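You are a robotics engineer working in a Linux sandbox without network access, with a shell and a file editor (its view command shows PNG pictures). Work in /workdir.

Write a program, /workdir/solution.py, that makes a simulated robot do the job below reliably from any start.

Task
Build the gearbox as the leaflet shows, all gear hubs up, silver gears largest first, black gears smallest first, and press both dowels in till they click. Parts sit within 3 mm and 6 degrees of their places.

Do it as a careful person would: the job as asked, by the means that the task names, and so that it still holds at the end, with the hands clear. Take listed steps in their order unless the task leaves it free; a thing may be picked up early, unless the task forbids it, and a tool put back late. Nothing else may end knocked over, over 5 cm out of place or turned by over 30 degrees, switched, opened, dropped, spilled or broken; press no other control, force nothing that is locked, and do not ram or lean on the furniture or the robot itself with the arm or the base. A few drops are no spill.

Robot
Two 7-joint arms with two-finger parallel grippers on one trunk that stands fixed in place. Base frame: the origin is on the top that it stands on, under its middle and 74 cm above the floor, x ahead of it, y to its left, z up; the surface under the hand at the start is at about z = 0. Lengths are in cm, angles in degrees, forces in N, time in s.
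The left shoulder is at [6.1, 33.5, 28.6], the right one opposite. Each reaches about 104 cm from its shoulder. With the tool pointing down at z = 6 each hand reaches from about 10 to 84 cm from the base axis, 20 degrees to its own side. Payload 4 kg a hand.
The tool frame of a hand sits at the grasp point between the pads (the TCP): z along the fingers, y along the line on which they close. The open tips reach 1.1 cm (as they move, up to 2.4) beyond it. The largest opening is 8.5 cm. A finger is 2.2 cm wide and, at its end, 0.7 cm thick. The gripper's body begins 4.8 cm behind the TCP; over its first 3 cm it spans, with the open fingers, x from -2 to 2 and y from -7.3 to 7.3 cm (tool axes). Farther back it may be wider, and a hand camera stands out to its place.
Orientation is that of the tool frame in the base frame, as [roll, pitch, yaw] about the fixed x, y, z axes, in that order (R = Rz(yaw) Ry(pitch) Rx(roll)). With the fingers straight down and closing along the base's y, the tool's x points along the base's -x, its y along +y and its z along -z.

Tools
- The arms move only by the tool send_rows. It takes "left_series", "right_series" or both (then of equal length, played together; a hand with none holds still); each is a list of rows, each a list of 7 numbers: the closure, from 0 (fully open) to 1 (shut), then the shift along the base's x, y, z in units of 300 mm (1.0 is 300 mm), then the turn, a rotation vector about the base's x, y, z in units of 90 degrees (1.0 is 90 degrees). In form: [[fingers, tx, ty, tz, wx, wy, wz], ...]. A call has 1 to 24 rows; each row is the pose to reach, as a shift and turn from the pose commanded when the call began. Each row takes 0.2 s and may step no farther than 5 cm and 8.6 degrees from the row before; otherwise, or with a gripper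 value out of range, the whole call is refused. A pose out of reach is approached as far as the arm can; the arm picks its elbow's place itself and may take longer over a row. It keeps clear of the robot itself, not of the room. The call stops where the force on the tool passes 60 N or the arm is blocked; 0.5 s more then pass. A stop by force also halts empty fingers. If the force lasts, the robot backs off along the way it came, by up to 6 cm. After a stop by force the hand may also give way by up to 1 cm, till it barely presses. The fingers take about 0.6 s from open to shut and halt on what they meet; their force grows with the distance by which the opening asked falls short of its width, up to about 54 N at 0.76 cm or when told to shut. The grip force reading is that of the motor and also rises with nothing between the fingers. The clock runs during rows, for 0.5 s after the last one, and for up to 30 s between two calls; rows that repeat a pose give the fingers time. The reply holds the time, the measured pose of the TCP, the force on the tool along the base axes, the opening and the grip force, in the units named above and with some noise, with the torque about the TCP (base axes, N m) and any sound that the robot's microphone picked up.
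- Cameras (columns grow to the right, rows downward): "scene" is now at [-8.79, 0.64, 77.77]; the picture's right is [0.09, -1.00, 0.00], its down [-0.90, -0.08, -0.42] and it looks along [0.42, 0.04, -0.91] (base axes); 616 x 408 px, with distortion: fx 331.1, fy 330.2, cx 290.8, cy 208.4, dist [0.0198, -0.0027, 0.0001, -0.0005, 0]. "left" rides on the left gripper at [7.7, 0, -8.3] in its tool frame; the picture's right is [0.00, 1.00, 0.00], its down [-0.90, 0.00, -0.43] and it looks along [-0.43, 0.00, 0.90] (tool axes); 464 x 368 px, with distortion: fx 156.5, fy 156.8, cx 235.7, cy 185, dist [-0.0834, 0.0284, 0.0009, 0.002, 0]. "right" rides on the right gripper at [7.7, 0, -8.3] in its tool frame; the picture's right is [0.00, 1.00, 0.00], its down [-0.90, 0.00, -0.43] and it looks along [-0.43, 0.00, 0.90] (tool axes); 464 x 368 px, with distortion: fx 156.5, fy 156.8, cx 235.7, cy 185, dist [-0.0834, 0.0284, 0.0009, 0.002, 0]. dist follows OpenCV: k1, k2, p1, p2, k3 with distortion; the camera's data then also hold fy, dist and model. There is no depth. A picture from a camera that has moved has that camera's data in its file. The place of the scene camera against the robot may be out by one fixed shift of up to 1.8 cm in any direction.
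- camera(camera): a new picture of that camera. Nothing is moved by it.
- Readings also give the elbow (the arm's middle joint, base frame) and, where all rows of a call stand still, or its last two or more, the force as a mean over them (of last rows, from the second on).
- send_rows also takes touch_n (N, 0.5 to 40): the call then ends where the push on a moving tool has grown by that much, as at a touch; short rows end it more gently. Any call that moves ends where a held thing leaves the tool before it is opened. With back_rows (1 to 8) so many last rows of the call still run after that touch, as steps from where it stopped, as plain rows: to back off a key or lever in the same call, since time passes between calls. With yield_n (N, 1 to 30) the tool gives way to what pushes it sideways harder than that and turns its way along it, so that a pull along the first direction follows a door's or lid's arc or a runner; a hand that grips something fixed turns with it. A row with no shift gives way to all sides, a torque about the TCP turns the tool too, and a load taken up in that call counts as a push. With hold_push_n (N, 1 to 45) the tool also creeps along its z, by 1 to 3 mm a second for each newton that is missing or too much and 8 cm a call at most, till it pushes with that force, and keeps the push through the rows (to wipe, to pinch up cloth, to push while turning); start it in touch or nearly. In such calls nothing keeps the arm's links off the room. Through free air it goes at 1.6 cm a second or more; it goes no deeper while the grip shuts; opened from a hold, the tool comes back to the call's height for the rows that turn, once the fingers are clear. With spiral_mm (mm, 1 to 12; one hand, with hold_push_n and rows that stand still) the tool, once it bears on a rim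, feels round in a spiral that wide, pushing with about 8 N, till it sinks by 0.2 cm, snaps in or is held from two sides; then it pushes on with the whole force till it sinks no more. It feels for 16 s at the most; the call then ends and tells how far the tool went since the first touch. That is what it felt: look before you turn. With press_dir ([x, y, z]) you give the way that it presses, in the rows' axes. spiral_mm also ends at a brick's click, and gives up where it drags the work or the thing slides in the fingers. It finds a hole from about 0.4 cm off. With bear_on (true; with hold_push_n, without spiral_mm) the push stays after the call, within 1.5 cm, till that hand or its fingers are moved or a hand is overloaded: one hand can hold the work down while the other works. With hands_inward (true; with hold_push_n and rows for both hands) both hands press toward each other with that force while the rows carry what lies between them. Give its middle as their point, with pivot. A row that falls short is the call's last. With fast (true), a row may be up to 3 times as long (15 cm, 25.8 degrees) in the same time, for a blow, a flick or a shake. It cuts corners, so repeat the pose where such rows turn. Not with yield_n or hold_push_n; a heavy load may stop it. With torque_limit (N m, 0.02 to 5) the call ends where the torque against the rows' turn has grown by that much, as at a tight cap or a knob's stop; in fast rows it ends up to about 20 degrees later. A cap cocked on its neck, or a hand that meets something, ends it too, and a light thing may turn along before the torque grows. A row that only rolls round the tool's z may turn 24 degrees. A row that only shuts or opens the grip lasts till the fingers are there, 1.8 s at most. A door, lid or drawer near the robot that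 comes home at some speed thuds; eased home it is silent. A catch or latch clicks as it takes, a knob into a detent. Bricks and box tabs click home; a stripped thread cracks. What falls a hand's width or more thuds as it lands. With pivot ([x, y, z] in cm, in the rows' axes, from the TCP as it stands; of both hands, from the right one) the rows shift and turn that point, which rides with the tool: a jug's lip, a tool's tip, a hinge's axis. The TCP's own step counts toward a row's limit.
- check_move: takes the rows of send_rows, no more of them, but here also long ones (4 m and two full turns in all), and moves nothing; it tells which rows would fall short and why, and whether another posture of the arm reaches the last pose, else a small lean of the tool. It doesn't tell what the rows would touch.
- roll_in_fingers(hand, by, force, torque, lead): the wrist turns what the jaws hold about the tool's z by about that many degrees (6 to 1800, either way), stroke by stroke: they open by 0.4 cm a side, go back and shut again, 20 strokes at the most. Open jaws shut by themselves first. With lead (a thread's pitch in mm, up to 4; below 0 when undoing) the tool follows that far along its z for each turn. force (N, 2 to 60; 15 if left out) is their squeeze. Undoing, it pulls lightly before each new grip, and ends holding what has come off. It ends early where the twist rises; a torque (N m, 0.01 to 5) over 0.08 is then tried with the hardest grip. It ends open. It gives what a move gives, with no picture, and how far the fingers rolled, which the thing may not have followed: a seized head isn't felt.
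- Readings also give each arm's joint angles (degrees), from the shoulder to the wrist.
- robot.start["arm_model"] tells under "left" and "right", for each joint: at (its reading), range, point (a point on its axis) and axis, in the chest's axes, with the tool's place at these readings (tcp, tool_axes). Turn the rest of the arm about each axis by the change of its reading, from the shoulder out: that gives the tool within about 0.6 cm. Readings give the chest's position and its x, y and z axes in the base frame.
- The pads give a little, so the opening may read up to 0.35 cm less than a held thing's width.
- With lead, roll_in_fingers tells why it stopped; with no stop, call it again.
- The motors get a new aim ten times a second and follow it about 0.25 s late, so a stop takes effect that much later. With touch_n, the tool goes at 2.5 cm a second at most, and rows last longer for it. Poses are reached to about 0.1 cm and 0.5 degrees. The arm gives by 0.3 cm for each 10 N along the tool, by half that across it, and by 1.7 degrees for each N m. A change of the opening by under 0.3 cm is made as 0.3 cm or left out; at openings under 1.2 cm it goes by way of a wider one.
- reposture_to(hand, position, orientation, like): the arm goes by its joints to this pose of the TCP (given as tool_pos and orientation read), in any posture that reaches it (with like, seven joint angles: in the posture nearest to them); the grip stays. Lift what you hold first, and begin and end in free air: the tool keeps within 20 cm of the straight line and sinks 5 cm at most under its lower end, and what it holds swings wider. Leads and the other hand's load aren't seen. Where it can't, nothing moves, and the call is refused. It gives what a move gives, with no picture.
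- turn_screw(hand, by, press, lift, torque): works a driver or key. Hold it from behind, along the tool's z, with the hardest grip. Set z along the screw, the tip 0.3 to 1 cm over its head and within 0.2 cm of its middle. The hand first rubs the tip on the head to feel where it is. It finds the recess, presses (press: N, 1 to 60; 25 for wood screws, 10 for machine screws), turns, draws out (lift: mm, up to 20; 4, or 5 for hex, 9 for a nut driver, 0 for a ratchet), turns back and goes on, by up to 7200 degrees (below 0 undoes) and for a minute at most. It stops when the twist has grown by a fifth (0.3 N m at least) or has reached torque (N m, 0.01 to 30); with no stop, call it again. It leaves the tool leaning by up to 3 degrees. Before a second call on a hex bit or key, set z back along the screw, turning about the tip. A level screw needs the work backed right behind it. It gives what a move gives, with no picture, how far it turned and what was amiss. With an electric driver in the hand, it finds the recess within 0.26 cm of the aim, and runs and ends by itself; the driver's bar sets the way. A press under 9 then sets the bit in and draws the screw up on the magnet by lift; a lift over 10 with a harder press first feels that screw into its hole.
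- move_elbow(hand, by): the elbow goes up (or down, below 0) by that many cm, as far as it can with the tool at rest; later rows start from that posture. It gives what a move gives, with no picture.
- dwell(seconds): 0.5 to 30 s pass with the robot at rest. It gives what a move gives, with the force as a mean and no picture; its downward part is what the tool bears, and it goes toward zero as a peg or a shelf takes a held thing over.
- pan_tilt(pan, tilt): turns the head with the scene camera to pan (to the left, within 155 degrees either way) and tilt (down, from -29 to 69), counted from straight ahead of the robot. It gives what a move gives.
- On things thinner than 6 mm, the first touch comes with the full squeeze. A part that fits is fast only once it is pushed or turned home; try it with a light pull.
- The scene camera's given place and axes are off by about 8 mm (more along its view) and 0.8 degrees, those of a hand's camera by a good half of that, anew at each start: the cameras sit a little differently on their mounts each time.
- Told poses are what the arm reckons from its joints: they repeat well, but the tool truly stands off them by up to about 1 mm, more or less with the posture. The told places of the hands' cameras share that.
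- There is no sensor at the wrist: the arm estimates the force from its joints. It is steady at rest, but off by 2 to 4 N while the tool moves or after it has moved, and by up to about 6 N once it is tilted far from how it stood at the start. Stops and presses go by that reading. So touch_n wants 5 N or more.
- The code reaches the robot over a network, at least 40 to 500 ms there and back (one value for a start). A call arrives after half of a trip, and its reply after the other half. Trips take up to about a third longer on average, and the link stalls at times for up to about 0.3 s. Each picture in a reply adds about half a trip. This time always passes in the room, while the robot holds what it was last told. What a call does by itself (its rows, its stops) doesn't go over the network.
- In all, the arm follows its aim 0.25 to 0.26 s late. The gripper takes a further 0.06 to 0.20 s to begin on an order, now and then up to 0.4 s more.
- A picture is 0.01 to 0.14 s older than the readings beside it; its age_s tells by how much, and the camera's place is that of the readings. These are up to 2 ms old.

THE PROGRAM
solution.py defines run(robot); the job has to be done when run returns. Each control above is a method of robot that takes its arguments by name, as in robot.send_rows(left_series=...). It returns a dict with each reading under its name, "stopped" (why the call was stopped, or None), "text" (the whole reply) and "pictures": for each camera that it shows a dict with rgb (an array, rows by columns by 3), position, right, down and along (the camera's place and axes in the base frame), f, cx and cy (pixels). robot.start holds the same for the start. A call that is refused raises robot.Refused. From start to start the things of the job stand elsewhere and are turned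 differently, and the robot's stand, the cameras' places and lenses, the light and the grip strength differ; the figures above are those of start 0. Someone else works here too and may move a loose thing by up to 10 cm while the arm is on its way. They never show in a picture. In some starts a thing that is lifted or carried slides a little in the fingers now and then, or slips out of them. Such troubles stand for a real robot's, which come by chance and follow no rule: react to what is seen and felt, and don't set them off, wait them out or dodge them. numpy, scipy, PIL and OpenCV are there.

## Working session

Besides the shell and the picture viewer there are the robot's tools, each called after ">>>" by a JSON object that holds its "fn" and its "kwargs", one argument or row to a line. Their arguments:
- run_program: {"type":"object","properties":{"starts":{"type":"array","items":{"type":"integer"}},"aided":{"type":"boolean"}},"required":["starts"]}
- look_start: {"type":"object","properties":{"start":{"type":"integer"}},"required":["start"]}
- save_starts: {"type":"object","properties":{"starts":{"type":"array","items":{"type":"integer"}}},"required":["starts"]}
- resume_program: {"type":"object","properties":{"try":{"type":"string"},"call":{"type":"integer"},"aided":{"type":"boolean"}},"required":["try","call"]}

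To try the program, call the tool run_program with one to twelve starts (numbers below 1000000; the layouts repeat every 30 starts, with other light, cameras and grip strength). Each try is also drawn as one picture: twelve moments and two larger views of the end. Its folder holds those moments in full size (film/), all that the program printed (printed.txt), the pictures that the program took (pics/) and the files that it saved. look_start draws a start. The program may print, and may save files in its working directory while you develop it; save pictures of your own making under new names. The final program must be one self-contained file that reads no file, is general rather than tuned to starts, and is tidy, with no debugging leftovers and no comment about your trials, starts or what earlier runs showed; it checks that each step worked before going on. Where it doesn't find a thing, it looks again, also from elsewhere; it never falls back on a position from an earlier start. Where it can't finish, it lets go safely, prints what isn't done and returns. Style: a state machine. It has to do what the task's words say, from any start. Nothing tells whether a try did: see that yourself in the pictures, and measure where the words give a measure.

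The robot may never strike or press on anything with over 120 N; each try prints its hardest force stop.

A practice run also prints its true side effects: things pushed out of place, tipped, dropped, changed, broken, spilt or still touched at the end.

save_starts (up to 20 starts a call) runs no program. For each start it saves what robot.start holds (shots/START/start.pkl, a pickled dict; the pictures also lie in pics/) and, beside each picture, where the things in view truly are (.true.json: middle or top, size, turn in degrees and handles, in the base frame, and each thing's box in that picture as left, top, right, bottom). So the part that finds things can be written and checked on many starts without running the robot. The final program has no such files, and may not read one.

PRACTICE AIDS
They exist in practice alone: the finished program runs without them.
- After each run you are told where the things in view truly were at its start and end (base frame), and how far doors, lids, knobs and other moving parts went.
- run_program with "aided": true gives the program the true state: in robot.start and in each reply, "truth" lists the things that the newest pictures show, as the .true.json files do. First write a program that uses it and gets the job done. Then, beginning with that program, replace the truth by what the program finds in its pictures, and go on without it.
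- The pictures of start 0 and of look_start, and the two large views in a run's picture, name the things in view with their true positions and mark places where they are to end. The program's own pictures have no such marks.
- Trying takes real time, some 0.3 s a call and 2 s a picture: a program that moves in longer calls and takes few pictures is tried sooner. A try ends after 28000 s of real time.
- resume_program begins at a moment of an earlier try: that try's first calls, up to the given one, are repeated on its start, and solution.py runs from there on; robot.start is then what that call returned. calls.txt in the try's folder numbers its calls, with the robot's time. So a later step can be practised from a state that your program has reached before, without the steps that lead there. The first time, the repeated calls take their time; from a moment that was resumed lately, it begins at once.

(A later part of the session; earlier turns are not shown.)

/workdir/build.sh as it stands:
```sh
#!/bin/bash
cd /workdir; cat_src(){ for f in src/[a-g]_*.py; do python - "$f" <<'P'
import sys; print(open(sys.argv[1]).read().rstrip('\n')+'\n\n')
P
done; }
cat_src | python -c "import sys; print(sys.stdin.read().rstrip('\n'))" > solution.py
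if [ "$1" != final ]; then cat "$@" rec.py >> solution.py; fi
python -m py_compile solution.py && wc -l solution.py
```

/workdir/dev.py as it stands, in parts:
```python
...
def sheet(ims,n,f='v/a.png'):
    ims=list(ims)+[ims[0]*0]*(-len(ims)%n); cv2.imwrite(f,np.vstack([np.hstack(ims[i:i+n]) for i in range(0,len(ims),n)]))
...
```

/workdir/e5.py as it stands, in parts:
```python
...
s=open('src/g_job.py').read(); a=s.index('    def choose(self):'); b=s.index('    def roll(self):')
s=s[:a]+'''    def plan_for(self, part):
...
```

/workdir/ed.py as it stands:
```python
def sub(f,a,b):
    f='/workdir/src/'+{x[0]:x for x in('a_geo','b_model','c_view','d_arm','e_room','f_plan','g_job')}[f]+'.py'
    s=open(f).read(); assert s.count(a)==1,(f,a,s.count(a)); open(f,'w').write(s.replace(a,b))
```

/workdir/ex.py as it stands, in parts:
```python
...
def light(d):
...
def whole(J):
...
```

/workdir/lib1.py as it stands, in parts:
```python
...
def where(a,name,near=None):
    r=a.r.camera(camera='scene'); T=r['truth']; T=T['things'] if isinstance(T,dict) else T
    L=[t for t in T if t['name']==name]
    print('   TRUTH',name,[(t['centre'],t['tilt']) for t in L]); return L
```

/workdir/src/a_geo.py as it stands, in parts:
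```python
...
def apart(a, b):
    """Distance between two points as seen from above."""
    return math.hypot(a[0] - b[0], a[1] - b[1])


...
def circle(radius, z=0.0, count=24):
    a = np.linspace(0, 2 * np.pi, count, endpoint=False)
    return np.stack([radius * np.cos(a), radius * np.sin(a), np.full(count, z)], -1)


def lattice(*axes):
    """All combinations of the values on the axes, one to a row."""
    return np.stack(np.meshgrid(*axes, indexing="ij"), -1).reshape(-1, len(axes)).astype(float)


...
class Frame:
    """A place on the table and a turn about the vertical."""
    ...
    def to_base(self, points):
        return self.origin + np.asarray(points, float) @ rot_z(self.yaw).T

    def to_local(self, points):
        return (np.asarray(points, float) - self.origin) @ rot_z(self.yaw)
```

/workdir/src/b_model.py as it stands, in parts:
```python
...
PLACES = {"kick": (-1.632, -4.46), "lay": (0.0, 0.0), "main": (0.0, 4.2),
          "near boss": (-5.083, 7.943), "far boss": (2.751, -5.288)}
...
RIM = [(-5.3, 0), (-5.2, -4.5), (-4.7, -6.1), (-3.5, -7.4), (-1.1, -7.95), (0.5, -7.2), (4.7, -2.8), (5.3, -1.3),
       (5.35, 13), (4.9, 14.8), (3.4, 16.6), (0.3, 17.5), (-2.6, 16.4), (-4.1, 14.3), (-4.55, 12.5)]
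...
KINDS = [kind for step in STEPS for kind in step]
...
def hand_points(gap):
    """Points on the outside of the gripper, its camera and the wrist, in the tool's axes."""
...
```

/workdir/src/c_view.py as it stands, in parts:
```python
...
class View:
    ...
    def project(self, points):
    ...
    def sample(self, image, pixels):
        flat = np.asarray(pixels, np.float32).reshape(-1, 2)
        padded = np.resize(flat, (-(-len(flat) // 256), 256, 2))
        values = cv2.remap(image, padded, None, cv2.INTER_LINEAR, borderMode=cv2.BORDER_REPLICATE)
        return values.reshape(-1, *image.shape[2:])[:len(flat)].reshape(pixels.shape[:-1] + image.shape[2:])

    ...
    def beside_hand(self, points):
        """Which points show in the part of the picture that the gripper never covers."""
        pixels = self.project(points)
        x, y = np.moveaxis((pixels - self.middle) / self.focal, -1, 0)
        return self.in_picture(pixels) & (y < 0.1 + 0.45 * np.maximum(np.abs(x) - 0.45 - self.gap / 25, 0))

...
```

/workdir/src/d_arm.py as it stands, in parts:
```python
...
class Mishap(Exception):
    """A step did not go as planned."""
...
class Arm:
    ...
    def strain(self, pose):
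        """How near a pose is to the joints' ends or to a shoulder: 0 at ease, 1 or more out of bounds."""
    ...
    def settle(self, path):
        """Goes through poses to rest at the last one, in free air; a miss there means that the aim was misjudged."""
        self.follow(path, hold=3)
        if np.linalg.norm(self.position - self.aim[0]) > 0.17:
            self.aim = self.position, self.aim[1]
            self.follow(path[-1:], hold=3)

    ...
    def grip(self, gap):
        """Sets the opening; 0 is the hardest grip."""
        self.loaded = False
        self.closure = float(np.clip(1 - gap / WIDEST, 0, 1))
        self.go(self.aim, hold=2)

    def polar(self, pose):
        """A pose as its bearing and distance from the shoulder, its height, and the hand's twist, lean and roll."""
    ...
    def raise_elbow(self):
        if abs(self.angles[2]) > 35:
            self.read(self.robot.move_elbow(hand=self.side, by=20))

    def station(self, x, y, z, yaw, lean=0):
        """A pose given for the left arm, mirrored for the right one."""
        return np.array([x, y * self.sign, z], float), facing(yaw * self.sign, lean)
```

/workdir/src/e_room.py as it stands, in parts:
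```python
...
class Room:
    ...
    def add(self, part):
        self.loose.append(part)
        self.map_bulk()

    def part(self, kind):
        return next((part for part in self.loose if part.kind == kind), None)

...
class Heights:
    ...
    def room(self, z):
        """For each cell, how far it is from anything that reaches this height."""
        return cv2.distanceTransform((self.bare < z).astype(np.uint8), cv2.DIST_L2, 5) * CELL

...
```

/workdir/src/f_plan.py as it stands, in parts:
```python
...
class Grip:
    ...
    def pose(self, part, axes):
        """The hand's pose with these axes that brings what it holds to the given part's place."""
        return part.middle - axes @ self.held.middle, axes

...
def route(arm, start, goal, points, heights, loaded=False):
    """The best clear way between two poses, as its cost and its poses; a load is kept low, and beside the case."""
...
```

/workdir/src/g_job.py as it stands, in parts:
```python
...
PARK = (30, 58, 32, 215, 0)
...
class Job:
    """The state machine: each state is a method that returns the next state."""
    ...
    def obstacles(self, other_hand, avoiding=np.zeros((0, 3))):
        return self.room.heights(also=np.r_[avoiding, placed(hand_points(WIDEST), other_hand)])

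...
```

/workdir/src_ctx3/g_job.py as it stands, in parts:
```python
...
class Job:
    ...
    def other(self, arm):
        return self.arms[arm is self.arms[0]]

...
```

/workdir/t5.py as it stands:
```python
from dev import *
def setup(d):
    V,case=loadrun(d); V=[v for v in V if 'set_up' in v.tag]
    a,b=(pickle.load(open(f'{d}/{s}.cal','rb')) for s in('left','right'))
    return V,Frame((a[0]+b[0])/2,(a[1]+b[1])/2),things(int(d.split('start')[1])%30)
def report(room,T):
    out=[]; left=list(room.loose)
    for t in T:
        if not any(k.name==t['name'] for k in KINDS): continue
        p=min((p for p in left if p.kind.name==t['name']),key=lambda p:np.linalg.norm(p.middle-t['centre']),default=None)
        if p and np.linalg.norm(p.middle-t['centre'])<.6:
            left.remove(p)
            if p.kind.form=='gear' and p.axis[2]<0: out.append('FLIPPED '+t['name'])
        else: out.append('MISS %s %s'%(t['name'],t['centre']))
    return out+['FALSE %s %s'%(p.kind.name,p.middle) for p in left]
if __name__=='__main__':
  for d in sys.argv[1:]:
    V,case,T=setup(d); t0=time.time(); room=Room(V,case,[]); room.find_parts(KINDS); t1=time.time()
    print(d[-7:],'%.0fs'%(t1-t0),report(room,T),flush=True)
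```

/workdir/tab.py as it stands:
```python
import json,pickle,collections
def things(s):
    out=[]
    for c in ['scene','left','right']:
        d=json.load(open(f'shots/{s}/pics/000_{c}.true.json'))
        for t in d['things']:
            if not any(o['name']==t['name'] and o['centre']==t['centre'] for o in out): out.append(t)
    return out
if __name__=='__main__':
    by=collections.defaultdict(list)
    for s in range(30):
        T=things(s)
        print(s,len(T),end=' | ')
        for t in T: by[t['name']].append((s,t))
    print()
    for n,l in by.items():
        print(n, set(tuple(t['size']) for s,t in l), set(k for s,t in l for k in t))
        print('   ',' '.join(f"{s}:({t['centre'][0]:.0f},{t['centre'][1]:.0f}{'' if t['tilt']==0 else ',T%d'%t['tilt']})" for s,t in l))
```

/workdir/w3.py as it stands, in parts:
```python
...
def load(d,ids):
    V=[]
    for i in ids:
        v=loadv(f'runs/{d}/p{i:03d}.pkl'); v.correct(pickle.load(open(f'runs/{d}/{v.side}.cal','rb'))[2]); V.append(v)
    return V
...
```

```bash
cd /workdir && sed -n 270,530p src/g_job.py; cat chaos.py rec.py
```

```text
    def roll(self):
        """Rolls a rod that the fingers cannot get around into the open."""
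        (arm, pose, stroke), part = self.roll_plan, self.room.part(self.kind)
        self.tries[self.kind] += 0.5
        self.park(arm.other)
        arm.grip(0)
        self.travel(arm, raised(pose, 1.5))
        if not arm.feel_down(pose[0][2] - 0.6, touch=6) or abs(arm.position[2] - pose[0][2]) > 0.45:
            self.bad_grips.append((arm, part, pose[1]))
            raise Mishap("the fingertips do not bear on it")
        shares = np.linspace(-0.3, 1, 14).clip(0)
        arm.follow([(arm.aim[0] + share * stroke, pose[1]) for share in shares], hold_push_n=6)
        arm.aim = arm.position, pose[1]
        arm.rise_to(pose[0][2] + 1)
        self.room.loose[self.room.loose.index(part)] = part.moved(stroke / 2)
        return State.SURVEY

    def pick(self):
        grip, arm, part = self.grip, self.grip.arm, self.room.part(self.kind)
        self.bad_grips.append((arm, part, self.axes))
        self.park(arm.other)
        arm.grip(grip.opening)
        self.travel(arm, grip.hover(part, self.axes))
        seen = self.room.confirm(part, arm.look())
        if seen is None:
            self.distrusted.append(part)
            raise Mishap("it is not where it was seen")
        if self.kind.form == "gear" and grip.sure and self.hub_is_up(seen) != (seen.axis[2] > 0):
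            self.room.loose[self.room.loose.index(part)] = seen.flipped()
            self.bad_grips.pop()
            self.tries[self.kind] += 0.5
            return State.CHOOSE
        axes = rot_z(wrap(heading(seen.axis) - heading(part.axis)) * (abs(part.axis[2]) < 0.97)) @ self.axes
        arm.go(raised(grip.hover(seen, axes), -0.5))
        goal = grip.pose(seen, axes)[0]
        if arm.feel(goal - UP * grip.shallow, touch=8) and arm.position[2] > goal[2] + 0.15 * bool(grip.shallow):
            raise Mishap("the fingers met something on the way down")
        if grip.shallow:
            grip.held = seen.in_tool((at_height(goal, arm.position[2]), axes))
        self.take_hold(grip)
        self.bad_grips.pop()
        self.room.loose.remove(part)
        return self.after(grip, self.room.heights())[1]

    def hub_is_up(self, gear):
        """Whether fingertips that straddle the middle of a gear on the table come down past a hub."""
        arm, gap, hover = self.grip.arm, 2.7, self.grip.arm.aim
        lowest = np.array([-1.1 * np.sign(round(self.axes[2, 0], 1)), 0, tip_reach(gap)])
        over = at_height(gear.middle, 2.4) - self.axes @ lowest, self.axes
        arm.grip(gap)
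        arm.go(over)
        touched = arm.feel_down(over[0][2] - 2, touch=7)
        height = placed(lowest, arm.pose)[2]
        arm.follow([over, hover])
        arm.grip(self.grip.opening)
        if not touched or not 0.7 < height < 1.9:
            raise Mishap(f"its top is felt at {height:.2f} cm")
        return height < 1.3

    def take_hold(self, grip):
        """Shuts the fingers and checks by their opening that they have the part."""
        grip.arm.grip(0)
        gap = grip.arm.gap
        if abs(gap + 0.08 - grip.width) > 0.33 + 0.3 * grip.endwise:
            grip.arm.grip(max(grip.opening, gap + 1))
            raise Mishap(f"the fingers closed to {gap:.2f} cm, not to {grip.width:.2f}")
        grip.arm.loaded = True

    def has_slid(self):
        """Whether the part sits elsewhere in the fingers than where it was taken; pictures may say so twice at most."""
        arm = self.grip.arm
        seen = self.slides[self.kind] < 2 and out_of_place(self.grip.part, arm.look())
        self.slides[self.kind] += seen
        return seen or arm.gap < self.grip.width - 0.5

    def has_ways(self, giving, taking, pose):
        """Whether both hands can come to a handover at these poses, and go on from there."""
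        giver, taker, offered = self.grip.arm, taking.arm, self.grip.held.in_base(giving).skin()
        return (route(giver, backed(giving, 6), giver.station(*PARK), hand_points(round(self.grip.opening + 0.8, 1)),
                      self.obstacles(raised(pose, 0.5)))[1]
                and route(taker, taker.aim, backed(pose, 10), hand_points(taking.opening),
                          self.obstacles(giving, offered))[1]
                and route(giver, giver.aim, giving, self.grip.laden, self.obstacles(taker.pose), loaded=True)[1]
                and self.resting_pose(taking, pose))

    def resting_pose(self, grip, start):
        """The best pose for putting the held part down that can be reached from the start, or None."""
        heights = self.obstacles(grip.arm.other.station(*PARK))
        seat, spots = self.room.seat(self.kind), self.room.free_spots(grip.arm)
        for pose in settings_down(grip, start[0], seat, spots, heights)[:40]:
            if route(grip.arm, start, raised(pose, 2), grip.laden, heights, loaded=True)[1]:
                return pose

    def hand_over(self):
        """Stands a lying rod on end, or turns a gear over, by passing it to the other hand."""
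        giver, taker, heights = self.grip.arm, self.grip.arm.other, self.room.heights()
        untried = [meeting for meeting in meetings(self.grip, taker, self.room.seat(self.kind), heights)
                   if all(apart(meeting[1][0], failed) > 6 for failed in self.bad_meetings)]
        for _, giving, taking, axes in untried[:300]:
            if self.has_ways(giving, taking, taking.pose(self.grip.held.in_base(giving), axes)):
                break
        else:
            return State.SET_ASIDE
        taker.grip(taking.opening)
        self.bad_meetings.append(giving[0])
        self.travel(giver, giving)
        if self.has_slid():
            return State.SET_ASIDE
        part = self.grip.part
        pose = taking.pose(part.moved(taker.case.to_base(giver.case.to_local(part.middle)) - part.middle), axes)
        self.travel(taker, backed(pose, 10), avoiding=part.skin())
        try:
            giver.go(giver.aim)
            taker.go(backed(pose, 2.5))
            if taker.feel(pose[0], touch=8):
                raise Mishap("the hands met")
            self.take_hold(taking)
        except Mishap:
            taker.go(backed(pose, 10))
            self.park(taker)
            raise
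        self.bad_meetings.pop()
        giver.grip(self.grip.opening + 0.8)
        self.grip = taking
        giver.go(backed(giving, 6.5))
        self.park(giver)
        return State.SET_ASIDE

    def set_aside(self):
        """Brings the part down on a free place. An upright shaft is gauged there; all else is let go and taken anew."""
        grip, arm, kind = self.grip, self.grip.arm, self.kind
        self.tries[kind] += 0.5
        self.park(arm.other)
        pose = self.resting_pose(grip, arm.aim)
        if pose is None:
            raise Mishap("there is no place to put it down")
        self.travel(arm, raised(pose, 2))
        touched = arm.feel_down(pose[0][2] - 1.5, touch=8)
        if touched and kind.form == "shaft" and grip.part.axis[2] > 0.9:
            grip.held = gauge(grip.part, arm.look()).in_tool(arm.pose)
            if self.tries[kind] < MOST_TRIES and self.after(grip, self.room.heights())[1] is State.INSERT:
                return State.INSERT
            yaw = heading(-arm.axes[:, 0])
            arm.go(grip.pose(standing(kind, grip.part.foot), facing(yaw, grip.lean)), hold=3)
        self.room.loose.append(at_rest(grip.part))
        arm.grip(grip.opening)
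        arm.rise_to(grip.hover(grip.part, arm.axes)[0][2])
        return State.CHOOSE if self.tries[kind] < MOST_TRIES else State.FINISH

    def gate(self, above, heights):
        """The pose beside the case from which the held part is best brought in over its seat."""
        arm, laden, options = self.grip.arm, self.grip.laden, []
        for side in (-11.5, 11.5):
            beside = above[0] + rot_z(arm.case.yaw)[:, 0] * (side - PLACES[self.kind.place][0]), above[1]
            cost, way = route(arm, beside, above, laden, heights, loaded=True)
            if way:
                options.append((cost + route(arm, arm.aim, way[0], laden, heights, loaded=True)[0], way[0]))
        return min(options, key=cost_of, default=(0, above))[1]

    def insert(self):
        """Lowers the part onto its shaft or into its bore, and lets go once it has taken."""
        grip, arm, kind = self.grip, self.grip.arm, self.kind
        seat, heights = self.room.seat(kind, arm.case), self.room.heights()
        _, axes, short = seating(grip, seat, heights)
        seated = grip.pose(seat, axes)
        entering, home = raised(seated, kind.entry - kind.seated), seated[0][2] + (short or -0.5)
        self.travel(arm, self.gate(raised(entering, 1.4), heights))
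        if self.has_slid():
            return State.SET_ASIDE
        self.travel(arm, raised(entering, 1.4))

        def depth():
            return entering[0][2] - arm.position[2]

        bite, hold = BITES[kind.form]
        try:
            touched = arm.feel_down(home, touch=8)
            if -0.3 < depth() < bite:
                arm.feel_round()
            if depth() > bite and arm.position[2] > seated[0][2] + short + 0.2:
                touched = arm.feel_down(home, touch=22)
        except Dropped:
            return State.PRESS
        there = touched and abs(arm.position[2] - seated[0][2]) < 0.25
        if not there and (depth() < hold or kind.form == "shaft"):
            reached = depth()
            arm.rise_to(entering[0][2] + 1.4)
            raise Mishap(f"it goes in by {reached:.2f} cm only")
        if not there or kind.form in ("bearing", "dowel"):
            return State.PRESS
        arm.grip(grip.opening)
        arm.rise_to(entering[0][2] + 3)
        self.fitted.append(kind)
        return State.CHOOSE

    def press(self):
        """Lets go, pushes the part home with the fingertips, and feels that it is there."""
        arm, kind = self.grip.arm, self.kind
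        self.presses += 1
        gap = 0.0 if kind.is_rod else 1.6
        around = self.room.heights(without=[shaft for shaft in STEPS[0] if shaft.place == kind.place])
        home = pressing(arm, self.room.seat(kind, arm.case).at(kind.length), gap, around)
        rise = kind.entry - kind.seated
        arm.grip(self.grip.opening)
        arm.rise_to(max(home[0][2] + rise + 1.6, arm.position[2] + 2))
        arm.grip(gap)
        self.travel(arm, raised(home, rise + 1.5))

        def proud():
            return arm.position[2] - home[0][2]

        clicked = False
        if arm.feel_down(home[0][2] - 0.5, touch=8) and proud() < rise - 0.1:
            while not clicked and proud() > -0.4 and arm.force[2] < (FIRM.get(kind.form, -9) if proud() < 0.2 else 50):
                arm.shift(at_height(0.012 * arm.force, -0.35 if arm.force[2] < 20 else -0.18), hold=2)
                clicked = kind.form == "dowel" and "snap" in arm.text
        standing_out = proud()
        arm.rise_to(home[0][2] + rise + 1.5)
        if standing_out > 0.3 and self.presses < 3:
            raise Mishap(f"it is felt {standing_out:.2f} cm above its place")
        self.presses = 0
        if abs(standing_out) > 0.3:
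            raise Dropped("it is not on its seat")
        self.fitted.append(kind)
        return State.CHOOSE

    # ---- trouble and the end

    def recover(self):
        if 0 < self.presses < 4:
            return State.PRESS
        self.presses = 0
        if any(arm.loaded for arm in self.arms):
            return State.SET_ASIDE if self.tries[self.kind] < MOST_TRIES + 2 else State.FINISH
        if self.grip and self.grip.arm.gap < self.grip.opening - 0.3:
            self.grip.arm.grip(self.grip.opening)
        if self.tries[self.kind] >= MOST_TRIES:
            return State.FINISH
        return State.SURVEY if self.room else State.SET_UP

    def finish(self):
        for arm in self.arms if self.room else []:
            with suppress(Mishap):
                if arm.loaded:
                    arm.feel_down(0, touch=8)
                    arm.grip(self.grip.opening)
                self.park(arm)
        return State.END


def run(robot):
    Job(robot).run()


# ---- practice harness: lets go of parts in mid-carry
class _Chaos:
    def __init__(s,r):
        s.r=r; s.start=r.start; s.Refused=r.Refused; s.done=Counter()
        s.rng=np.random.default_rng(int(abs(r.start['left_tool_pos'][0])*1000+r.start['pictures']['scene']['f']*100))
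    def __getattr__(s,name):
        f=getattr(s.r,name)
        if name!='send_rows': return f
        def call(**kw):
            J=_R[0].job; key=next(k for k in kw if k.endswith('series')); arm=J.arms[key[0]=='r']; rows=kw[key]
            if arm.loaded and len(kw)==1 and s.done[J.kind]<1 and _R[0].tag().endswith('travel'):
                for k in range(1,len(rows)):
                    step=np.linalg.norm(np.subtract(rows[k],rows[k-1])[1:4])*30
                    p=arm.position+np.array(rows[k][1:4])*30
                    if s.rng.random()<CH*step*(INCASE if over_case(arm.case,p,-1) else 1):
                        s.done[J.kind]+=1; op=max(0,1-(arm.gap+1.5)/WIDEST)
                        new=rows[:k]+[[op,*r[1:]] for r in (rows[k:k+2]+rows[-1:]*2)[:2]]; new+=[new[-1]]*2
                        if len(new)>24: s.done[J.kind]-=1; break
                        f(**{key:new}); r=f(**{key:[[1,0,0,0,0,0,0]]*3})
                        r['stopped']='the held thing left the tool'; r['text']+='\nFORCED: the held thing left the tool'
                        print('  drop',J.kind.name,p.round(1)); return r
            return f(**kw)
        return call
WRAP=_Chaos; CH=0.016; INCASE=0.3


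# ---- development recorder
import pickle as _pk, time as _time, sys as _sys
np.set_printoptions(precision=2,suppress=True,linewidth=200)
class _Rec:
    def __init__(s,r): s.r=r; s.start=r.start; s.Refused=r.Refused; s.n=0; s.calls=0; s.last=r.start; s.truth=[]; s.job=None
    def tag(s):
        f=_sys._getframe(); names=[]
        while f:
            if isinstance(f.f_locals.get('self'),Job) and f.f_code.co_name not in('run','<listcomp>','<genexpr>'): names.append(f.f_code.co_name)
            f=f.f_back
        return '.'.join(names[::-1])
    def __getattr__(s,name):
        f=getattr(s.r,name)
        def call(**kw):
            r=f(**kw); s.calls+=1; J=s.job; kn=J.kind.name if J and J.kind else ''
            if name=='camera':
                s.n+=1; T=r.get('truth'); s.truth=(T['things'] if isinstance(T,dict) else T) or []
                ex={}
                if J:
                    ex=dict(kind=(J.kind.name,J.kind.place) if J.kind else None,fitted=[(k.name,k.place) for k in J.fitted],held=(J.grip.held.foot,J.grip.held.axis,J.grip.width) if J.grip else None,
                        loose=[(p.kind.name,p.kind.place,p.foot,p.axis) for p in J.room.loose] if J.room else [],call=s.calls)
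                    for a in J.arms:
                        if a.case: _pk.dump((a.case.origin,a.case.yaw,a.correction),open(a.side+'.cal','wb'))
                _pk.dump(dict(pictures=r['pictures'],truth=s.truth,tag=s.tag(),ex=ex,state={k:v for k,v in s.last.items() if k not in('pictures','truth')}),open('p%03d.pkl'%s.n,'wb'))
                with open('moves.txt','a') as o: print(s.calls,'PIC',s.n,s.tag(),file=o)
            elif name!='check_move':
                s.last=r
                h=kw.get('hand') or ('left' if 'left_series' in kw else 'right')
                ex=[l[:150].replace(': the force on the tool changed by as much as was asked','').split('; the commanded')[0] for l in r['text'].split('\n') if not l.startswith(('stops so','left_','right_','chest','head','time','left joints','right joints'))]
                foot=''
                if J and J.grip and J.grip.arm.loaded and J.grip.arm.side==h:
                    foot='foot %.2f'%J.grip.held.in_base((np.array(r[h+'_tool_pos']),Rotation.from_euler('xyz',r[h+'_orientation'],degrees=True).as_matrix())).foot[2]
                with open('moves.txt','a') as o: print(s.calls,r['time'],s.tag(),'['+kn+']',h[0],name[:4],{k:v for k,v in kw.items() if k in('touch_n','hold_push_n','spiral_mm')} or '',r[h+'_tool_pos'],[round(x) for x in r[h+'_orientation']],'F',r[h+'_ft_force'],'gap',r[h+'_finger_gap'],foot,'j',[round(x) for x in r[h+'_joint angles']],ex or '',file=o)
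            return r
        return call
def _note(*a):
    with open('moves.txt','a') as o: print(_R[0].calls,'NOTE',*a,file=o)
_R=[None]; _v,_c,_f=Room.examine,Room.confirm,Room.find_parts
def _verify(s,g,views):
    _J.clear(); r=_v(s,g,views); p=r[0]; _note('verify',g.kind.name,g.middle,g.axis,'->',(p.middle,p.axis),np.array(_J)); return r
_J=[]; _j=Room.judge
def _judge(s,*a,**k):
    r=_j(s,*a,**k); _J.append(r[1]); return r
Room.judge=_judge
def _confirm(s,p,view):
    r=_c(s,p,view); _note('confirm',p.kind.name,p.middle,'->',r and (r.middle-p.middle,r.axis)); return r
def _find(s,*a):
    _f(s,*a); _note('found',[(p.kind.name,p.middle.round(1).tolist()) for p in s.loose] if len(s.loose)<5 else len(s.loose))
Room.examine,Room.confirm,Room.find_parts=_verify,_confirm,_find
def run(robot):
    _R[0]=R=_Rec(globals().get("WRAP",lambda r:r)(robot)); R.job=J=Job(R)
    try: J.run()
    finally:
        for a in J.arms:
            if a.case: _pk.dump((a.case.origin,a.case.yaw,a.correction),open(a.side+'.cal','wb'))
        print('time',R.last['time'],'calls',R.calls,'pics',R.n,'cpu %.0f'%_time.process_time())
```

```bash
cd /workdir && cat ex.py && cat setA setB && cat tp.py | head -60 && ls runs | tail -20
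```

```text
"""Kinematic dry run of whole assemblies: carried lengths, in all and over the open case."""
from fk import *
def light(d):
    f=f'cache/{d}.pk'; os.makedirs('cache',exist_ok=True)
    if not os.path.exists(f):
        V,case,T=setup('runs/'+d); J=mkjob(V,case); r=J.room; r.find_parts(KINDS)
        pickle.dump(((case.origin,case.yaw),r.rack and (r.rack.origin,r.rack.yaw),r.built,r.fixed,[(KINDS.index(p.kind),p.foot,p.axis) for p in r.loose],{k:v for k,v in V[-1].state.items() if k!='text'}),open(f,'wb'))
    c,rk,built,fixed,loose,S=pickle.load(open(f,'rb')); R=FR(); R.start=S; J=Job(R); r=J.room=Room.__new__(Room)
    r.case=Frame(*c); r.rack=rk and Frame(*rk); r.built,r.fixed,r.fitted=built,fixed,J.fitted; r.loose=[Part(KINDS[i],f,a) for i,f,a in loose]
    for a in J.arms: a.case=r.case; a.aim=a.pose=a.station(*PARK); a.position,a.axes=a.pose
    dry(J); J.hub_is_up=lambda g:g.axis[2]>0; J.worst=0
    return J
def whole(J):
    rim=cv2.dilate(footprint(J.room.case,RIM),disc(.6)); L=Counter(); E=Counter(); seq={}
    for a in J.arms:
        def follow(path,hold=1,a=a,f=a.follow,**o):
            if a.loaded:
                P=np.array([J.grip.held.in_base(p).middle for p in [a.aim]+list(path)]); P=np.concatenate([np.linspace(p,q,6) for p,q in zip(P,P[1:])]); d=np.linalg.norm(np.diff(P,axis=0),axis=1)
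                L[J.kind]+=d.sum(); E[J.kind]+=d@rim[cells(P[1:])]
            return f(path,hold,**o)
        a.follow=follow
    todo=[p.kind for p in J.room.loose]; J.fitted+=[k for k in KINDS if k not in todo]; st=State.CHOOSE; n=0
    while st is not State.FINISH and n<120:
        n+=1
        try:
            if st is State.INSERT:
                g=J.grip; k=J.kind; seat=J.room.seat(k); h=J.room.heights(); _,axes,short=seating(g,seat,h); e=raised(g.pose(seat,axes),k.entry-k.seated+1.4)
                J.travel(g.arm,J.gate(e,h)); J.travel(g.arm,e); g.arm.loaded=False; g.arm.go(raised(e,2)); J.fitted.append(k); st=State.CHOOSE
            else:
                s=st; st=getattr(J,st.name.lower())()
                if s is not State.CHOOSE: seq[J.kind]=seq.get(J.kind,'')+(J.grip.arm.side[0] if s is State.PICK else s.name[0])
                if st is State.SURVEY: st=State.CHOOSE
        except Mishap as m:
            print('   ',J.kind.name,st,m); J.fitted.append(J.kind); J.room.loose=[p for p in J.room.loose if p.kind!=J.kind]; st=State.CHOOSE
            for a in J.arms: a.loaded=False
    return L,E,seq
if __name__=='__main__':
    tot=np.zeros((2,16))
    for d in sys.argv[1:]:
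        t=time.time(); J=light(d); L,E,seq=whole(J); tot+=[[L[k] for k in KINDS],[E[k] for k in KINDS]]
        print(d[-3:],'%.0fs'%(time.time()-t),'len %.0f over %.0f |'%(sum(L.values()),sum(E.values())),' '.join('%s%.0f'%(seq.get(k,'-'),E[k]) for k in KINDS),flush=True)
    print((tot/len(sys.argv[1:])).round(),(tot.sum(1)/len(sys.argv[1:])).round())
047_start198 047_start205 047_start206 047_start208 047_start209 047_start214 021_start60 021_start61
021_start62 021_start63 021_start65 021_start68 021_start69 021_start70 021_start71 039_start192
from t5 import *
class FR:
    class Refused(Exception): pass
def mkjob(V,case):
    R=FR(); R.start=dict(V[-1].state); J=Job(R); J.room=Room(V,case,J.fitted)
    for a in J.arms: a.case=case; a.aim=a.pose=a.station(*PARK); a.position,a.axes=a.pose
    return J
def show(J,part):
    for cramped in(False,True):
        t0=time.time(); plan=J.best_grip(part,cramped)
        if plan:
            g,ax=plan; h=J.room.heights(without=[part.kind]); po=g.arm.polar(g.pose(part,ax))
            return print('   cramped' if cramped else '   ',g.arm.side,'w',g.width,'yaw %.0f lean %.0f roll %.0f'%(wrap(po[3]+po[0]-180),po[4],po[5]),'held',g.held.middle,'tight %.1f'%h.tightness(placed(g.hand,g.pose(part,ax))),J.after(g,h),'%.0fs'%(time.time()-t0))
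    print('    NONE')
if __name__=='__main__':
  k=KINDS[15]
  for d,c,ax in (('027_start96',(28.87,-11.92,1.75),(.98,.08,-.2)),('027_start113',(29.81,-6.2,1.42),(.99,.13,0)),('027_start118',(33,-22.25,1.42),(1,-.06,0)),('027_start119',(34.83,-11.85,1.42),(1,.07,0)),('021_start64',(45,-33,.6),None),('021_start70',(42,-5,.6),None)):
    V,case,T=setup('runs/'+d); J=mkjob(V,case); J.room.find_parts(KINDS)
    if ax is None: p=min(J.room.loose,key=lambda p:apart(p.middle,c)); p=replace(p,kind=k)
    else: ax=unit(np.array(ax,float)); p=Part(k,np.array(c)-ax*1.2,ax)
    J.room.loose=[p]; J.fitted+=KINDS[:15]; print(d,p.middle); show(J,p)
038_start164
038_start165
038_start170
039_start170
039_start187
039_start192
040_start187
041_start187
042_start187
043_start187
044_start217
044_start218
045_start192
046_start192
047_start198
047_start205
047_start206
047_start208
047_start209
047_start214
```

```bash
cd /workdir && ./build.sh && cat fk.py | head -60 && cat > z1.py <<'E'
from ex import *
J=light('039_start192')
import traceback
o=Job.travel
def tr(s,arm,goal,avoiding=np.zeros((0,3))):
    try: o(s,arm,goal,avoiding)
    except Mishap:
        print('FAIL',arm.side,arm.aim[0],arm.polar(arm.aim),'->',goal[0],arm.polar(goal),'other',arm.other.pose[0],'gap',arm.gap,arm.strain(arm.aim)); traceback.print_stack(limit=5); print([(p.kind.name,p.middle,p.axis) for p in s.room.loose],s.room.case); raise
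Job.travel=tr
print(whole(J)[2].values())
E
python z1.py 2>&1 | tail -30
```

```text
2058 solution.py
"""Kinematic dry run of the planner: parts put at random places/attitudes; no physics."""
from tp import *
import io,contextlib
class Fake:
    class Refused(Exception): pass
    def __init__(s,S): s.start=dict(S); s.job=None; s.log=[]
def dry(J):
    def follow(arm,path,hold=1,**o):
        path=list(path); st=max(arm.strain(p) for p in path); J.worst=max(J.worst,st); st>1.03 and print('   strain',[f.name for f in __import__('traceback').extract_stack()[3:-2]],arm.joints(max(path,key=arm.strain)).round(),np.argmax([arm.strain(p) for p in path]),len(path))
        arm.aim=arm.pose=path[-1]; arm.position,arm.axes=arm.pose; return False
    def grip(arm,gap): arm.loaded=False; arm.gap=gap
    def take_hold(g): g.arm.gap=g.width; g.arm.loaded=True
    for a in J.arms:
        a.follow=lambda *x,a=a,**k:follow(a,*x,**k); a.grip=lambda g,a=a:grip(a,g); a.look=lambda:None; a.raise_elbow=lambda:None
        def fd(z,touch,a=a):
            a.go((at_height(a.aim[0],z+1.5),a.aim[1])); return True
        a.feel_down=fd
    J.take_hold=take_hold; J.has_slid=lambda:False; J.room.confirm=lambda p,v:p
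    globals()['gauge']=lambda p,v:p
    import dev; dev.gauge=lambda p,v:p
def trial(J,part,loose,fitted):
    J.fitted[:]=fitted; J.room.loose=loose+[part]; J.tries.clear(); J.kind=part.kind; J.worst=0; J.bad_grips=[]; J.bad_meetings=[]
    for a in J.arms: a.aim=a.pose=a.station(*PARK); a.position,a.axes=a.pose; a.loaded=False; a.gap=0
    J.due=lambda:[part.kind]; st=State.CHOOSE; seq=[]
    try:
        while st not in(State.FINISH,State.INSERT) and len(seq)<14:
            seq.append(st.name[:2]+(J.grip.arm.side[0] if st is State.PICK else '')); st=getattr(J,st.name.lower())()
        if st is State.INSERT:
            g=J.grip; seat=J.room.seat(part.kind); h=J.room.heights(); _,axes,short=seating(g,seat,h); e=raised(g.pose(seat,axes),part.kind.entry-part.kind.seated+1.4)
            J.travel(g.arm,J.gate(e,h)); J.travel(g.arm,e); return True,seq
        return False,seq
    except Mishap as m:
        import traceback; tb=traceback.extract_tb(m.__traceback__)
        return False,seq+[str(m),'|'.join(f.name for f in tb[1:]),tb[1].line[:50],*(str(a.polar(a.aim).round()) for a in J.arms)]
if __name__=='__main__':
    rng=np.random.default_rng(int(sys.argv[1])); N=int(sys.argv[2]); what=sys.argv[3]
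    for d in sys.argv[4:]:
        V,case,T=setup(d); J=mkjob(V,case); J.room.find_parts(KINDS); dry(J); L=list(J.room.loose); ok=0
        for i in range(N):
            k=rng.choice([k for k in KINDS if k.form in what.split(',')]); n=KINDS.index(k); fitted=KINDS[:n]; loose=[p for p in L if KINDS.index(p.kind)>n]
            J.fitted[:]=fitted; J.room.loose=loose; h=J.room.heights()
            while True:
                c=np.r_[rng.uniform(10,56),rng.uniform(-50,50),0]
                p=lying(k,c,rng.uniform(0,360)) if k.is_rod else standing(k,c,rng.choice([1,-1]) if k.form=='gear' else 1)
                if h.grown[0][cells(p.skin())].max()==0: break
            t0=time.time(); good,seq=trial(J,p,loose,fitted); ok+=good
            if not good or len(seq)>9 or J.worst>1.03 or time.time()-t0>15: print(' ',d[-3:],k.name,p.middle,p.axis,'GOOD' if good else 'BAD',' '.join(seq),'strain %.2f'%J.worst,'%.0fs'%(time.time()-t0),flush=True)
        print(d,ok,'of',N,flush=True)
  File "/workdir/z1.py", line 10, in <module>
    print(whole(J)[2].values())
  File "/workdir/ex.py", line 30, in whole
    s=st; st=getattr(J,st.name.lower())()
  File "<string>", line 1767, in pick
  File "/workdir/z1.py", line 8, in tr
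    print('FAIL',arm.side,arm.aim[0],arm.polar(arm.aim),'->',goal[0],arm.polar(goal),'other',arm.other.pose[0],'gap',arm.gap,arm.strain(arm.aim)); traceback.print_stack(limit=5); print([(p.kind.name,p.middle,p.axis) for p in s.room.loose],s.room.case); raise
FAIL right [12.82 10.32  5.4 ] [81.26 44.23  5.4  83.74 46.    0.  ] -> [15.11  9.7   5.27] [ 78.19  44.03   5.27 -93.19   0.     0.  ] other [30. 58. 32.] gap 2.6 0.8004454825434899
[('hollow dowel', array([ 19.75, -30.74,   0.6 ]), array([-0.94, -0.33,  0.  ])), ('hollow dowel', array([14. , 10. ,  0.6]), array([ 0.97, -0.26,  0.  ]))] Frame(origin=array([28.52,  2.19,  0.  ]), yaw=np.float64(0.02666570351028672))
    hollow dowel State.PICK no clear way for the right arm
dict_values(['l', 'r', 'r', 'r', 'l', 'l', 'r', 'l', 'l', 'r', 'l', 'l', 'l', 'r', 'rS', 'lSlHSr'])
```

```bash
cd /workdir && python - <<'E'
from ed import sub
sub('g','''        """Moves the hand, with what it holds, to a pose by a clear way."""
        points = self.grip.laden if arm.loaded else hand_points(round(arm.gap, 1))
        way = route(arm, arm.aim, goal, points, self.obstacles(arm.other.pose, avoiding), arm.loaded)[1]
        if way is None:
            raise Mishap(f"no clear way for the {arm.side} arm")
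        arm.raise_elbow()
        arm.settle(way)
''','''        """Moves the hand, with what it holds, to a pose by a clear way; at need by way of its parking place."""
        points = self.grip.laden if arm.loaded else hand_points(round(arm.gap, 1))
        heights = self.obstacles(arm.other.pose, avoiding)
        for stops in ([arm.aim, goal], [arm.aim, arm.station(*PARK), goal]):
            legs = [route(arm, *ends, points, heights, arm.loaded)[1] for ends in zip(stops, stops[1:])]
            if all(legs):
                arm.raise_elbow()
                return arm.settle(sum(legs, []))
        raise Mishap(f"no clear way for the {arm.side} arm")
''')
E
./build.sh && cat > z1.py <<'E'
from ex import *
J=light(sys.argv[1])
for nm in ('pick','set_aside','hand_over'):
    def w(s,nm=nm,o=getattr(Job,nm)):
        b=s.room.part(s.kind); r=o(s)
        if s.kind.form=='dowel': print(nm,s.kind.place,s.grip.arm.side,b and b.middle,'->',s.grip.part.middle,s.grip.part.axis,'lean %.0f'%s.grip.lean,s.grip.endwise,r)
        return r
    setattr(Job,nm,w)
L,E,seq=whole(J); print(seq.values(),[E[k] for k in KINDS[-2:]])
E
python z1.py 039_start192 2>&1 | tail -30
```

```text
2060 solution.py
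pick near boss right [ 15.01 -28.69   0.6 ] -> [ 15.01 -28.69   0.6 ] [-0.92  0.4   0.  ] lean 136 False State.SET_ASIDE
set_aside near boss right None -> [14.   10.    3.59] [ 0.97 -0.26  0.  ] lean 136 False State.CHOOSE
pick near boss right [14.  10.   0.6] -> [14.  10.   0.6] [-0.97  0.26  0.  ] lean 90 False State.HAND_OVER
hand_over near boss left None -> [14.  0. 15.] [0. 0. 1.] lean 0 False State.SET_ASIDE
set_aside near boss left None -> [14.  -4.   3.7] [0. 0. 1.] lean 0 False State.CHOOSE
pick near boss left [14.  -4.   1.2] -> [14.  -4.   1.2] [0. 0. 1.] lean 0 False State.INSERT
pick far boss left [ 19.75 -30.74   0.6 ] -> [ 19.75 -30.74   0.6 ] [-0.94 -0.33 -0.  ] lean 102 False State.SET_ASIDE
set_aside far boss left None -> [ 18.   -14.     3.29] [-0.87 -0.5  -0.  ] lean 102 False State.CHOOSE
pick far boss left [ 18.  -14.    0.6] -> [ 18.  -14.    0.6] [-0.87 -0.5   0.  ] lean 90 False State.HAND_OVER
hand_over far boss right None -> [42. -8. 15.] [0. 0. 1.] lean 0 False State.SET_ASIDE
set_aside far boss right None -> [42.  -6.   3.7] [0. 0. 1.] lean 0 False State.CHOOSE
pick far boss right [42.  -6.   1.2] -> [42.  -6.   1.2] [0. 0. 1.] lean 0 False State.INSERT
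dict_values(['l', 'r', 'r', 'r', 'l', 'l', 'r', 'l', 'l', 'r', 'l', 'l', 'l', 'r', 'rSrHSl', 'lSlHSr']) [np.float64(0.6973082891332983), np.float64(0.6099274225754195)]
```

```bash
cd /workdir && cat y4.py && cat w3.py && cat dev.py && sed -n 1,40p t5.py
```

```text
from tp import *
V,case,T=setup('runs/047_start209'); W=[v for v in V if apart(v.position,case.to_base((0,4,0)))<14 and v.position[2]<33]; print(len(W))
ims=[]; s=26
for z in (2.2,3.0,3.8,4.2):
    G=lattice(np.arange(7,-7,-1/s),np.arange(19,-9.5,-1/s),[z]).reshape(14*s,-1,3); P=case.to_base(G)
    st=np.array([np.where(v.beside_hand(P)[...,None],v.sample(v.colour,v.project(P)),np.nan) for v in W]); im=gam(np.nan_to_num(np.nanmedian(st,0)),.9)
    for x in range(-6,7,2): cv2.putText(im,str(x),(0,int((7-x)*s)+4),0,.4,(0,255,255),1)
    for y in range(-8,19,2): cv2.putText(im,str(y),(int((19-y)*s)-5,12),0,.4,(0,255,255),1)
    cv2.putText(im,'z=%g'%z,(30,350),0,.6,(0,255,255),2); ims.append(im)
sheet(ims,2)
from tp import *
CASES=[('035_start170','black mainshaft',(38.1,-21.1),range(66,87)),('022_start60','silver layshaft',(26.8,55.4),range(51,75)),('035_start178','silver layshaft',(49.1,-8),range(37,61)),
('030_start148','short kick spindle',(21,-32.4),range(35,56)),('028_start98','short kick spindle',(44.5,-6.9),range(1,31)),('025_start78','short kick spindle',(16.7,-3),range(1,26))]
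def load(d,ids):
    V=[]
    for i in ids:
        v=loadv(f'runs/{d}/p{i:03d}.pkl'); v.correct(pickle.load(open(f'runs/{d}/{v.side}.cal','rb'))[2]); V.append(v)
    return V
if __name__=='__main__':
  ims=[]
  for d,name,c,ids in CASES:
    V=load(d,ids); m=np.array([*c,1.]); V=sorted([v for v in V if v.beside_hand(m)],key=lambda v:np.linalg.norm(v.position-m))[:2]
    for v in V:
        u=tuple(map(float,v.project(m))); cr=lambda im:cv2.resize(cv2.getRectSubPix(im,(100,100),u),None,fx=2,fy=2,interpolation=cv2.INTER_CUBIC)
        g=lambda a:cv2.cvtColor((np.clip(a,0,1)*255).astype(np.uint8),cv2.COLOR_GRAY2BGR)
        tone=np.log((v.colour+.01)/(MAT+.01)); ch=np.linalg.norm(tone[...,1:2]-tone[...,::2],axis=-1)/.36
        ims+=[cr(gam(v.colour)),cr(g(v.oddness/1.2)),cr(g(ch/1.2))]
  sheet(ims,6)
import glob,pickle,time,sys,os
exec(''.join(open(f).read() for f in sorted(glob.glob('/workdir/src/[a-g]_*.py'))))
np.set_printoptions(precision=2,suppress=True,linewidth=200)
from tab import things
def loadv(f):
    r=pickle.load(open(f,'rb')); h=list(r['pictures'])[0]; S=r['state']
    pose=np.array(S[h+'_tool_pos']),Rotation.from_euler('xyz',S[h+'_orientation'],degrees=True).as_matrix(); v=View(r['pictures'][h],pose,S[h+'_finger_gap'],np.zeros(6)); v.side=h; v.tag=r.get('tag'); v.truth=r.get('truth'); v.file=f; v.state=S
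    v.pose=np.array(S[h+'_tool_pos']),Rotation.from_euler('xyz',S[h+'_orientation'],degrees=True).as_matrix()
    return v
def gam(im,g=.7): return np.ascontiguousarray((255*np.clip(im,0,1)**g).astype(np.uint8)[...,::-1])
def loadrun(d):
    V=[loadv(f) for f in sorted(glob.glob(d+'/p*.pkl'))]
    for v in V:
        o,y,c=pickle.load(open(f'{d}/{v.side}.cal','rb')); v.correct(c)
    return V,Frame(o,y)
def alltruth(V):
    T=[]
    for v in V:
        for t in v.truth or []:
            if not any(o['name']==t['name'] and apart(o['centre'],t['centre'])<.3 for o in T) and any(k.name==t['name'] for k in KINDS): T.append(t)
    return T
def crop(v,parts,c=None,size=56,z=3,draw=True):
    u=v.project(parts[0].middle if c is None else c); im=cv2.resize(cv2.getRectSubPix(gam(v.colour),(size,size),tuple(map(float,u))),None,fx=z,fy=z,interpolation=cv2.INTER_CUBIC)
    for p,col in zip(parts,((0,0,255),(255,255,0),(0,255,255))):
        if not draw: break
        e,ie=p.pattern(v.position); e=e[ie]; e=e[~v.behind_hand(e).any(1)]
        for q in ((v.project(e[:,::2])-u+(size-1)/2+.5)*z-.5).reshape(-1,2): cv2.circle(im,tuple(np.round(q).astype(int).tolist()),1,col,-1)
    return im
def sheet(ims,n,f='v/a.png'):
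    ims=list(ims)+[ims[0]*0]*(-len(ims)%n); cv2.imwrite(f,np.vstack([np.hstack(ims[i:i+n]) for i in range(0,len(ims),n)]))
def recal(d):
    V,case=loadrun(d)
    for side in('left','right'):
        W=[v for v in V if v.side==side and 'set_up' in v.tag]; o,y,c=pickle.load(open(f'{d}/{side}.cal','rb')); fr=Frame(o,y)
        for v in W: v.correct(c)
        for _ in range(2): fr,c,miss=calibrate(W,fr,c)
        pickle.dump((fr.origin,fr.yaw,c),open(f'{d}/{side}.cal','wb')); print(d[-7:],side,fr.origin[:2],'%.2f'%fr.yaw,c,'miss %.2f'%miss)
from dev import *
def setup(d):
    V,case=loadrun(d); V=[v for v in V if 'set_up' in v.tag]
    a,b=(pickle.load(open(f'{d}/{s}.cal','rb')) for s in('left','right'))
    return V,Frame((a[0]+b[0])/2,(a[1]+b[1])/2),things(int(d.split('start')[1])%30)
def report(room,T):
    out=[]; left=list(room.loose)
    for t in T:
        if not any(k.name==t['name'] for k in KINDS): continue
        p=min((p for p in left if p.kind.name==t['name']),key=lambda p:np.linalg.norm(p.middle-t['centre']),default=None)
        if p and np.linalg.norm(p.middle-t['centre'])<.6:
            left.remove(p)
            if p.kind.form=='gear' and p.axis[2]<0: out.append('FLIPPED '+t['name'])
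        else: out.append('MISS %s %s'%(t['name'],t['centre']))
    return out+['FALSE %s %s'%(p.kind.name,p.middle) for p in left]
if __name__=='__main__':
  for d in sys.argv[1:]:
    V,case,T=setup(d); t0=time.time(); room=Room(V,case,[]); room.find_parts(KINDS); t1=time.time()
    print(d[-7:],'%.0fs'%(t1-t0),report(room,T),flush=True)
```

```bash
cd /workdir && cat > y5.py <<'E'
from tp import *
V,case,T=setup('runs/047_start209'); W=[v for v in V if apart(v.position,case.to_base((0,4,0)))<14 and v.position[2]<33]
ims=[]; s=44
for z in (3.0,):
    G=lattice(np.arange(7,-7,-1/s),np.arange(19,-9.5,-1/s),[z]).reshape(14*s,-1,3); P=case.to_base(G)
    st=np.array([np.where(v.beside_hand(P)[...,None],v.sample(v.colour,v.project(P)),np.nan) for v in W]); im=gam(np.nan_to_num(np.nanmedian(st,0)),.9)
    for x in range(-6,7,1): cv2.putText(im,str(x),(0,int((7-x)*s)+4),0,.4,(0,255,255),1)
    for y in range(-8,19,1): cv2.putText(im,str(y),(int((19-y)*s)-5,12),0,.4,(0,255,255),1)
    for x in range(-6,7,1):
        for y in range(-8,19,1): cv2.circle(im,(int((19-y)*s),int((7-x)*s)),1,(0,0,255),-1)
    ims.append(im)
sheet(ims,1)
E
python y5.py 2>/dev/null
```

```text
(no output)
```

View /workdir/v/a.png

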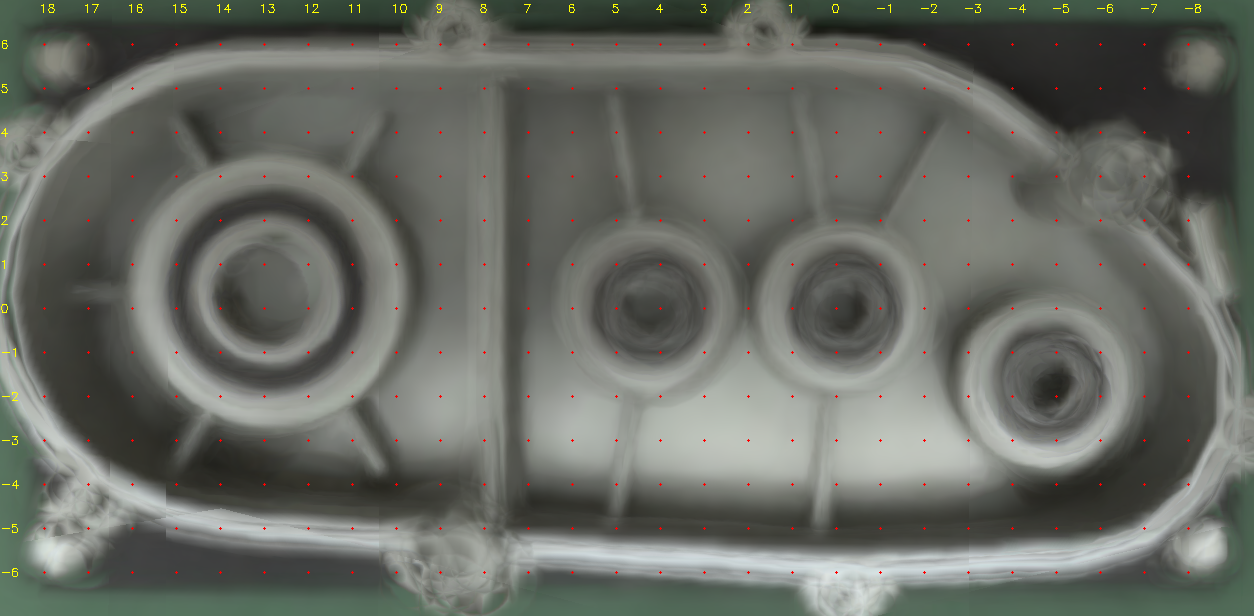

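```bash
cd /workdir && cat > y6.py <<'E'
from dev import *
seen=set()
for d in sorted(glob.glob('runs/0[2-4]*')):
    if not os.path.exists(d+'/left.cal'): continue
    o,y,c=pickle.load(open(d+'/left.cal','rb')); case=Frame(o,y); rim=np.array(RIM,np.float32)
    for f in sorted(glob.glob(d+'/p*.pkl'))[28:]:
        r=pickle.load(open(f,'rb'))
        if 'survey' not in (r.get('tag') or '') and 'look_around' not in (r.get('tag') or ''): continue
        for t in r['truth'] or []:
            ks=[k for k in KINDS if k.name==t['name']]
            if not ks: continue
            p=case.to_local(t['centre'])
            if cv2.pointPolygonTest(rim,(float(p[0]),float(p[1])),True)>-.5 and min(apart(p,PLACES[k.place]) for k in ks)>.3:
                key=(d,t['name'],tuple(np.round(p)))
                if key not in seen: seen.add(key); print(d[5:],f[-7:-4],t['name'],p,{k:v for k,v in t.items() if k not in('name','centre','box','handles')})
E
python y6.py 2>&1 | cut -c1-230
```

```text
022_start60 037 kick pinion [-2.89  3.29  3.9 ] {'size': [3.7, 3.7, 1.6], 'yaw': 165.0, 'tilt': 118, 'foot_top_z': [1.3, 6.5]}
022_start60 053 largest silver gear [ 0.   -0.51  5.  ] {'size': [5.6, 5.6, 1.6], 'yaw': -5.0, 'tilt': 0, 'foot_top_z': [4.2, 5.8]}
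022_start61 032 silver layshaft [ 2.14 -0.54  5.5 ] {'size': [2.1, 2.1, 10.5], 'yaw': -148.0, 'tilt': 82, 'foot_top_z': [3.4, 7.6]}
022_start61 049 black mainshaft [2.74 6.26 5.3 ] {'size': [2.6, 2.6, 11.9], 'yaw': -53.0, 'tilt': 68, 'foot_top_z': [1.6, 8.9]}
022_start61 049 silver layshaft [ 2.44 -0.44  5.5 ] {'size': [2.1, 2.1, 10.5], 'yaw': -152.0, 'tilt': 81, 'foot_top_z': [3.3, 7.7]}
039_start187 088 kick pinion [-4.02 -2.16  4.  ] {'size': [3.7, 3.7, 1.6], 'yaw': 82.0, 'tilt': 90, 'foot_top_z': [1.5, 6.5]}
039_start187 132 kick pinion [-3.92 -2.76  4.2 ] {'size': [3.7, 3.7, 1.6], 'yaw': -80.0, 'tilt': 86, 'foot_top_z': [2.0, 6.3]}
047_start198 091 hollow dowel [ 0.49 12.28  3.5 ] {'size': [1.2, 1.2, 2.4], 'yaw': -14.0, 'tilt': 144, 'foot_top_z': [2.0, 4.9]}
```

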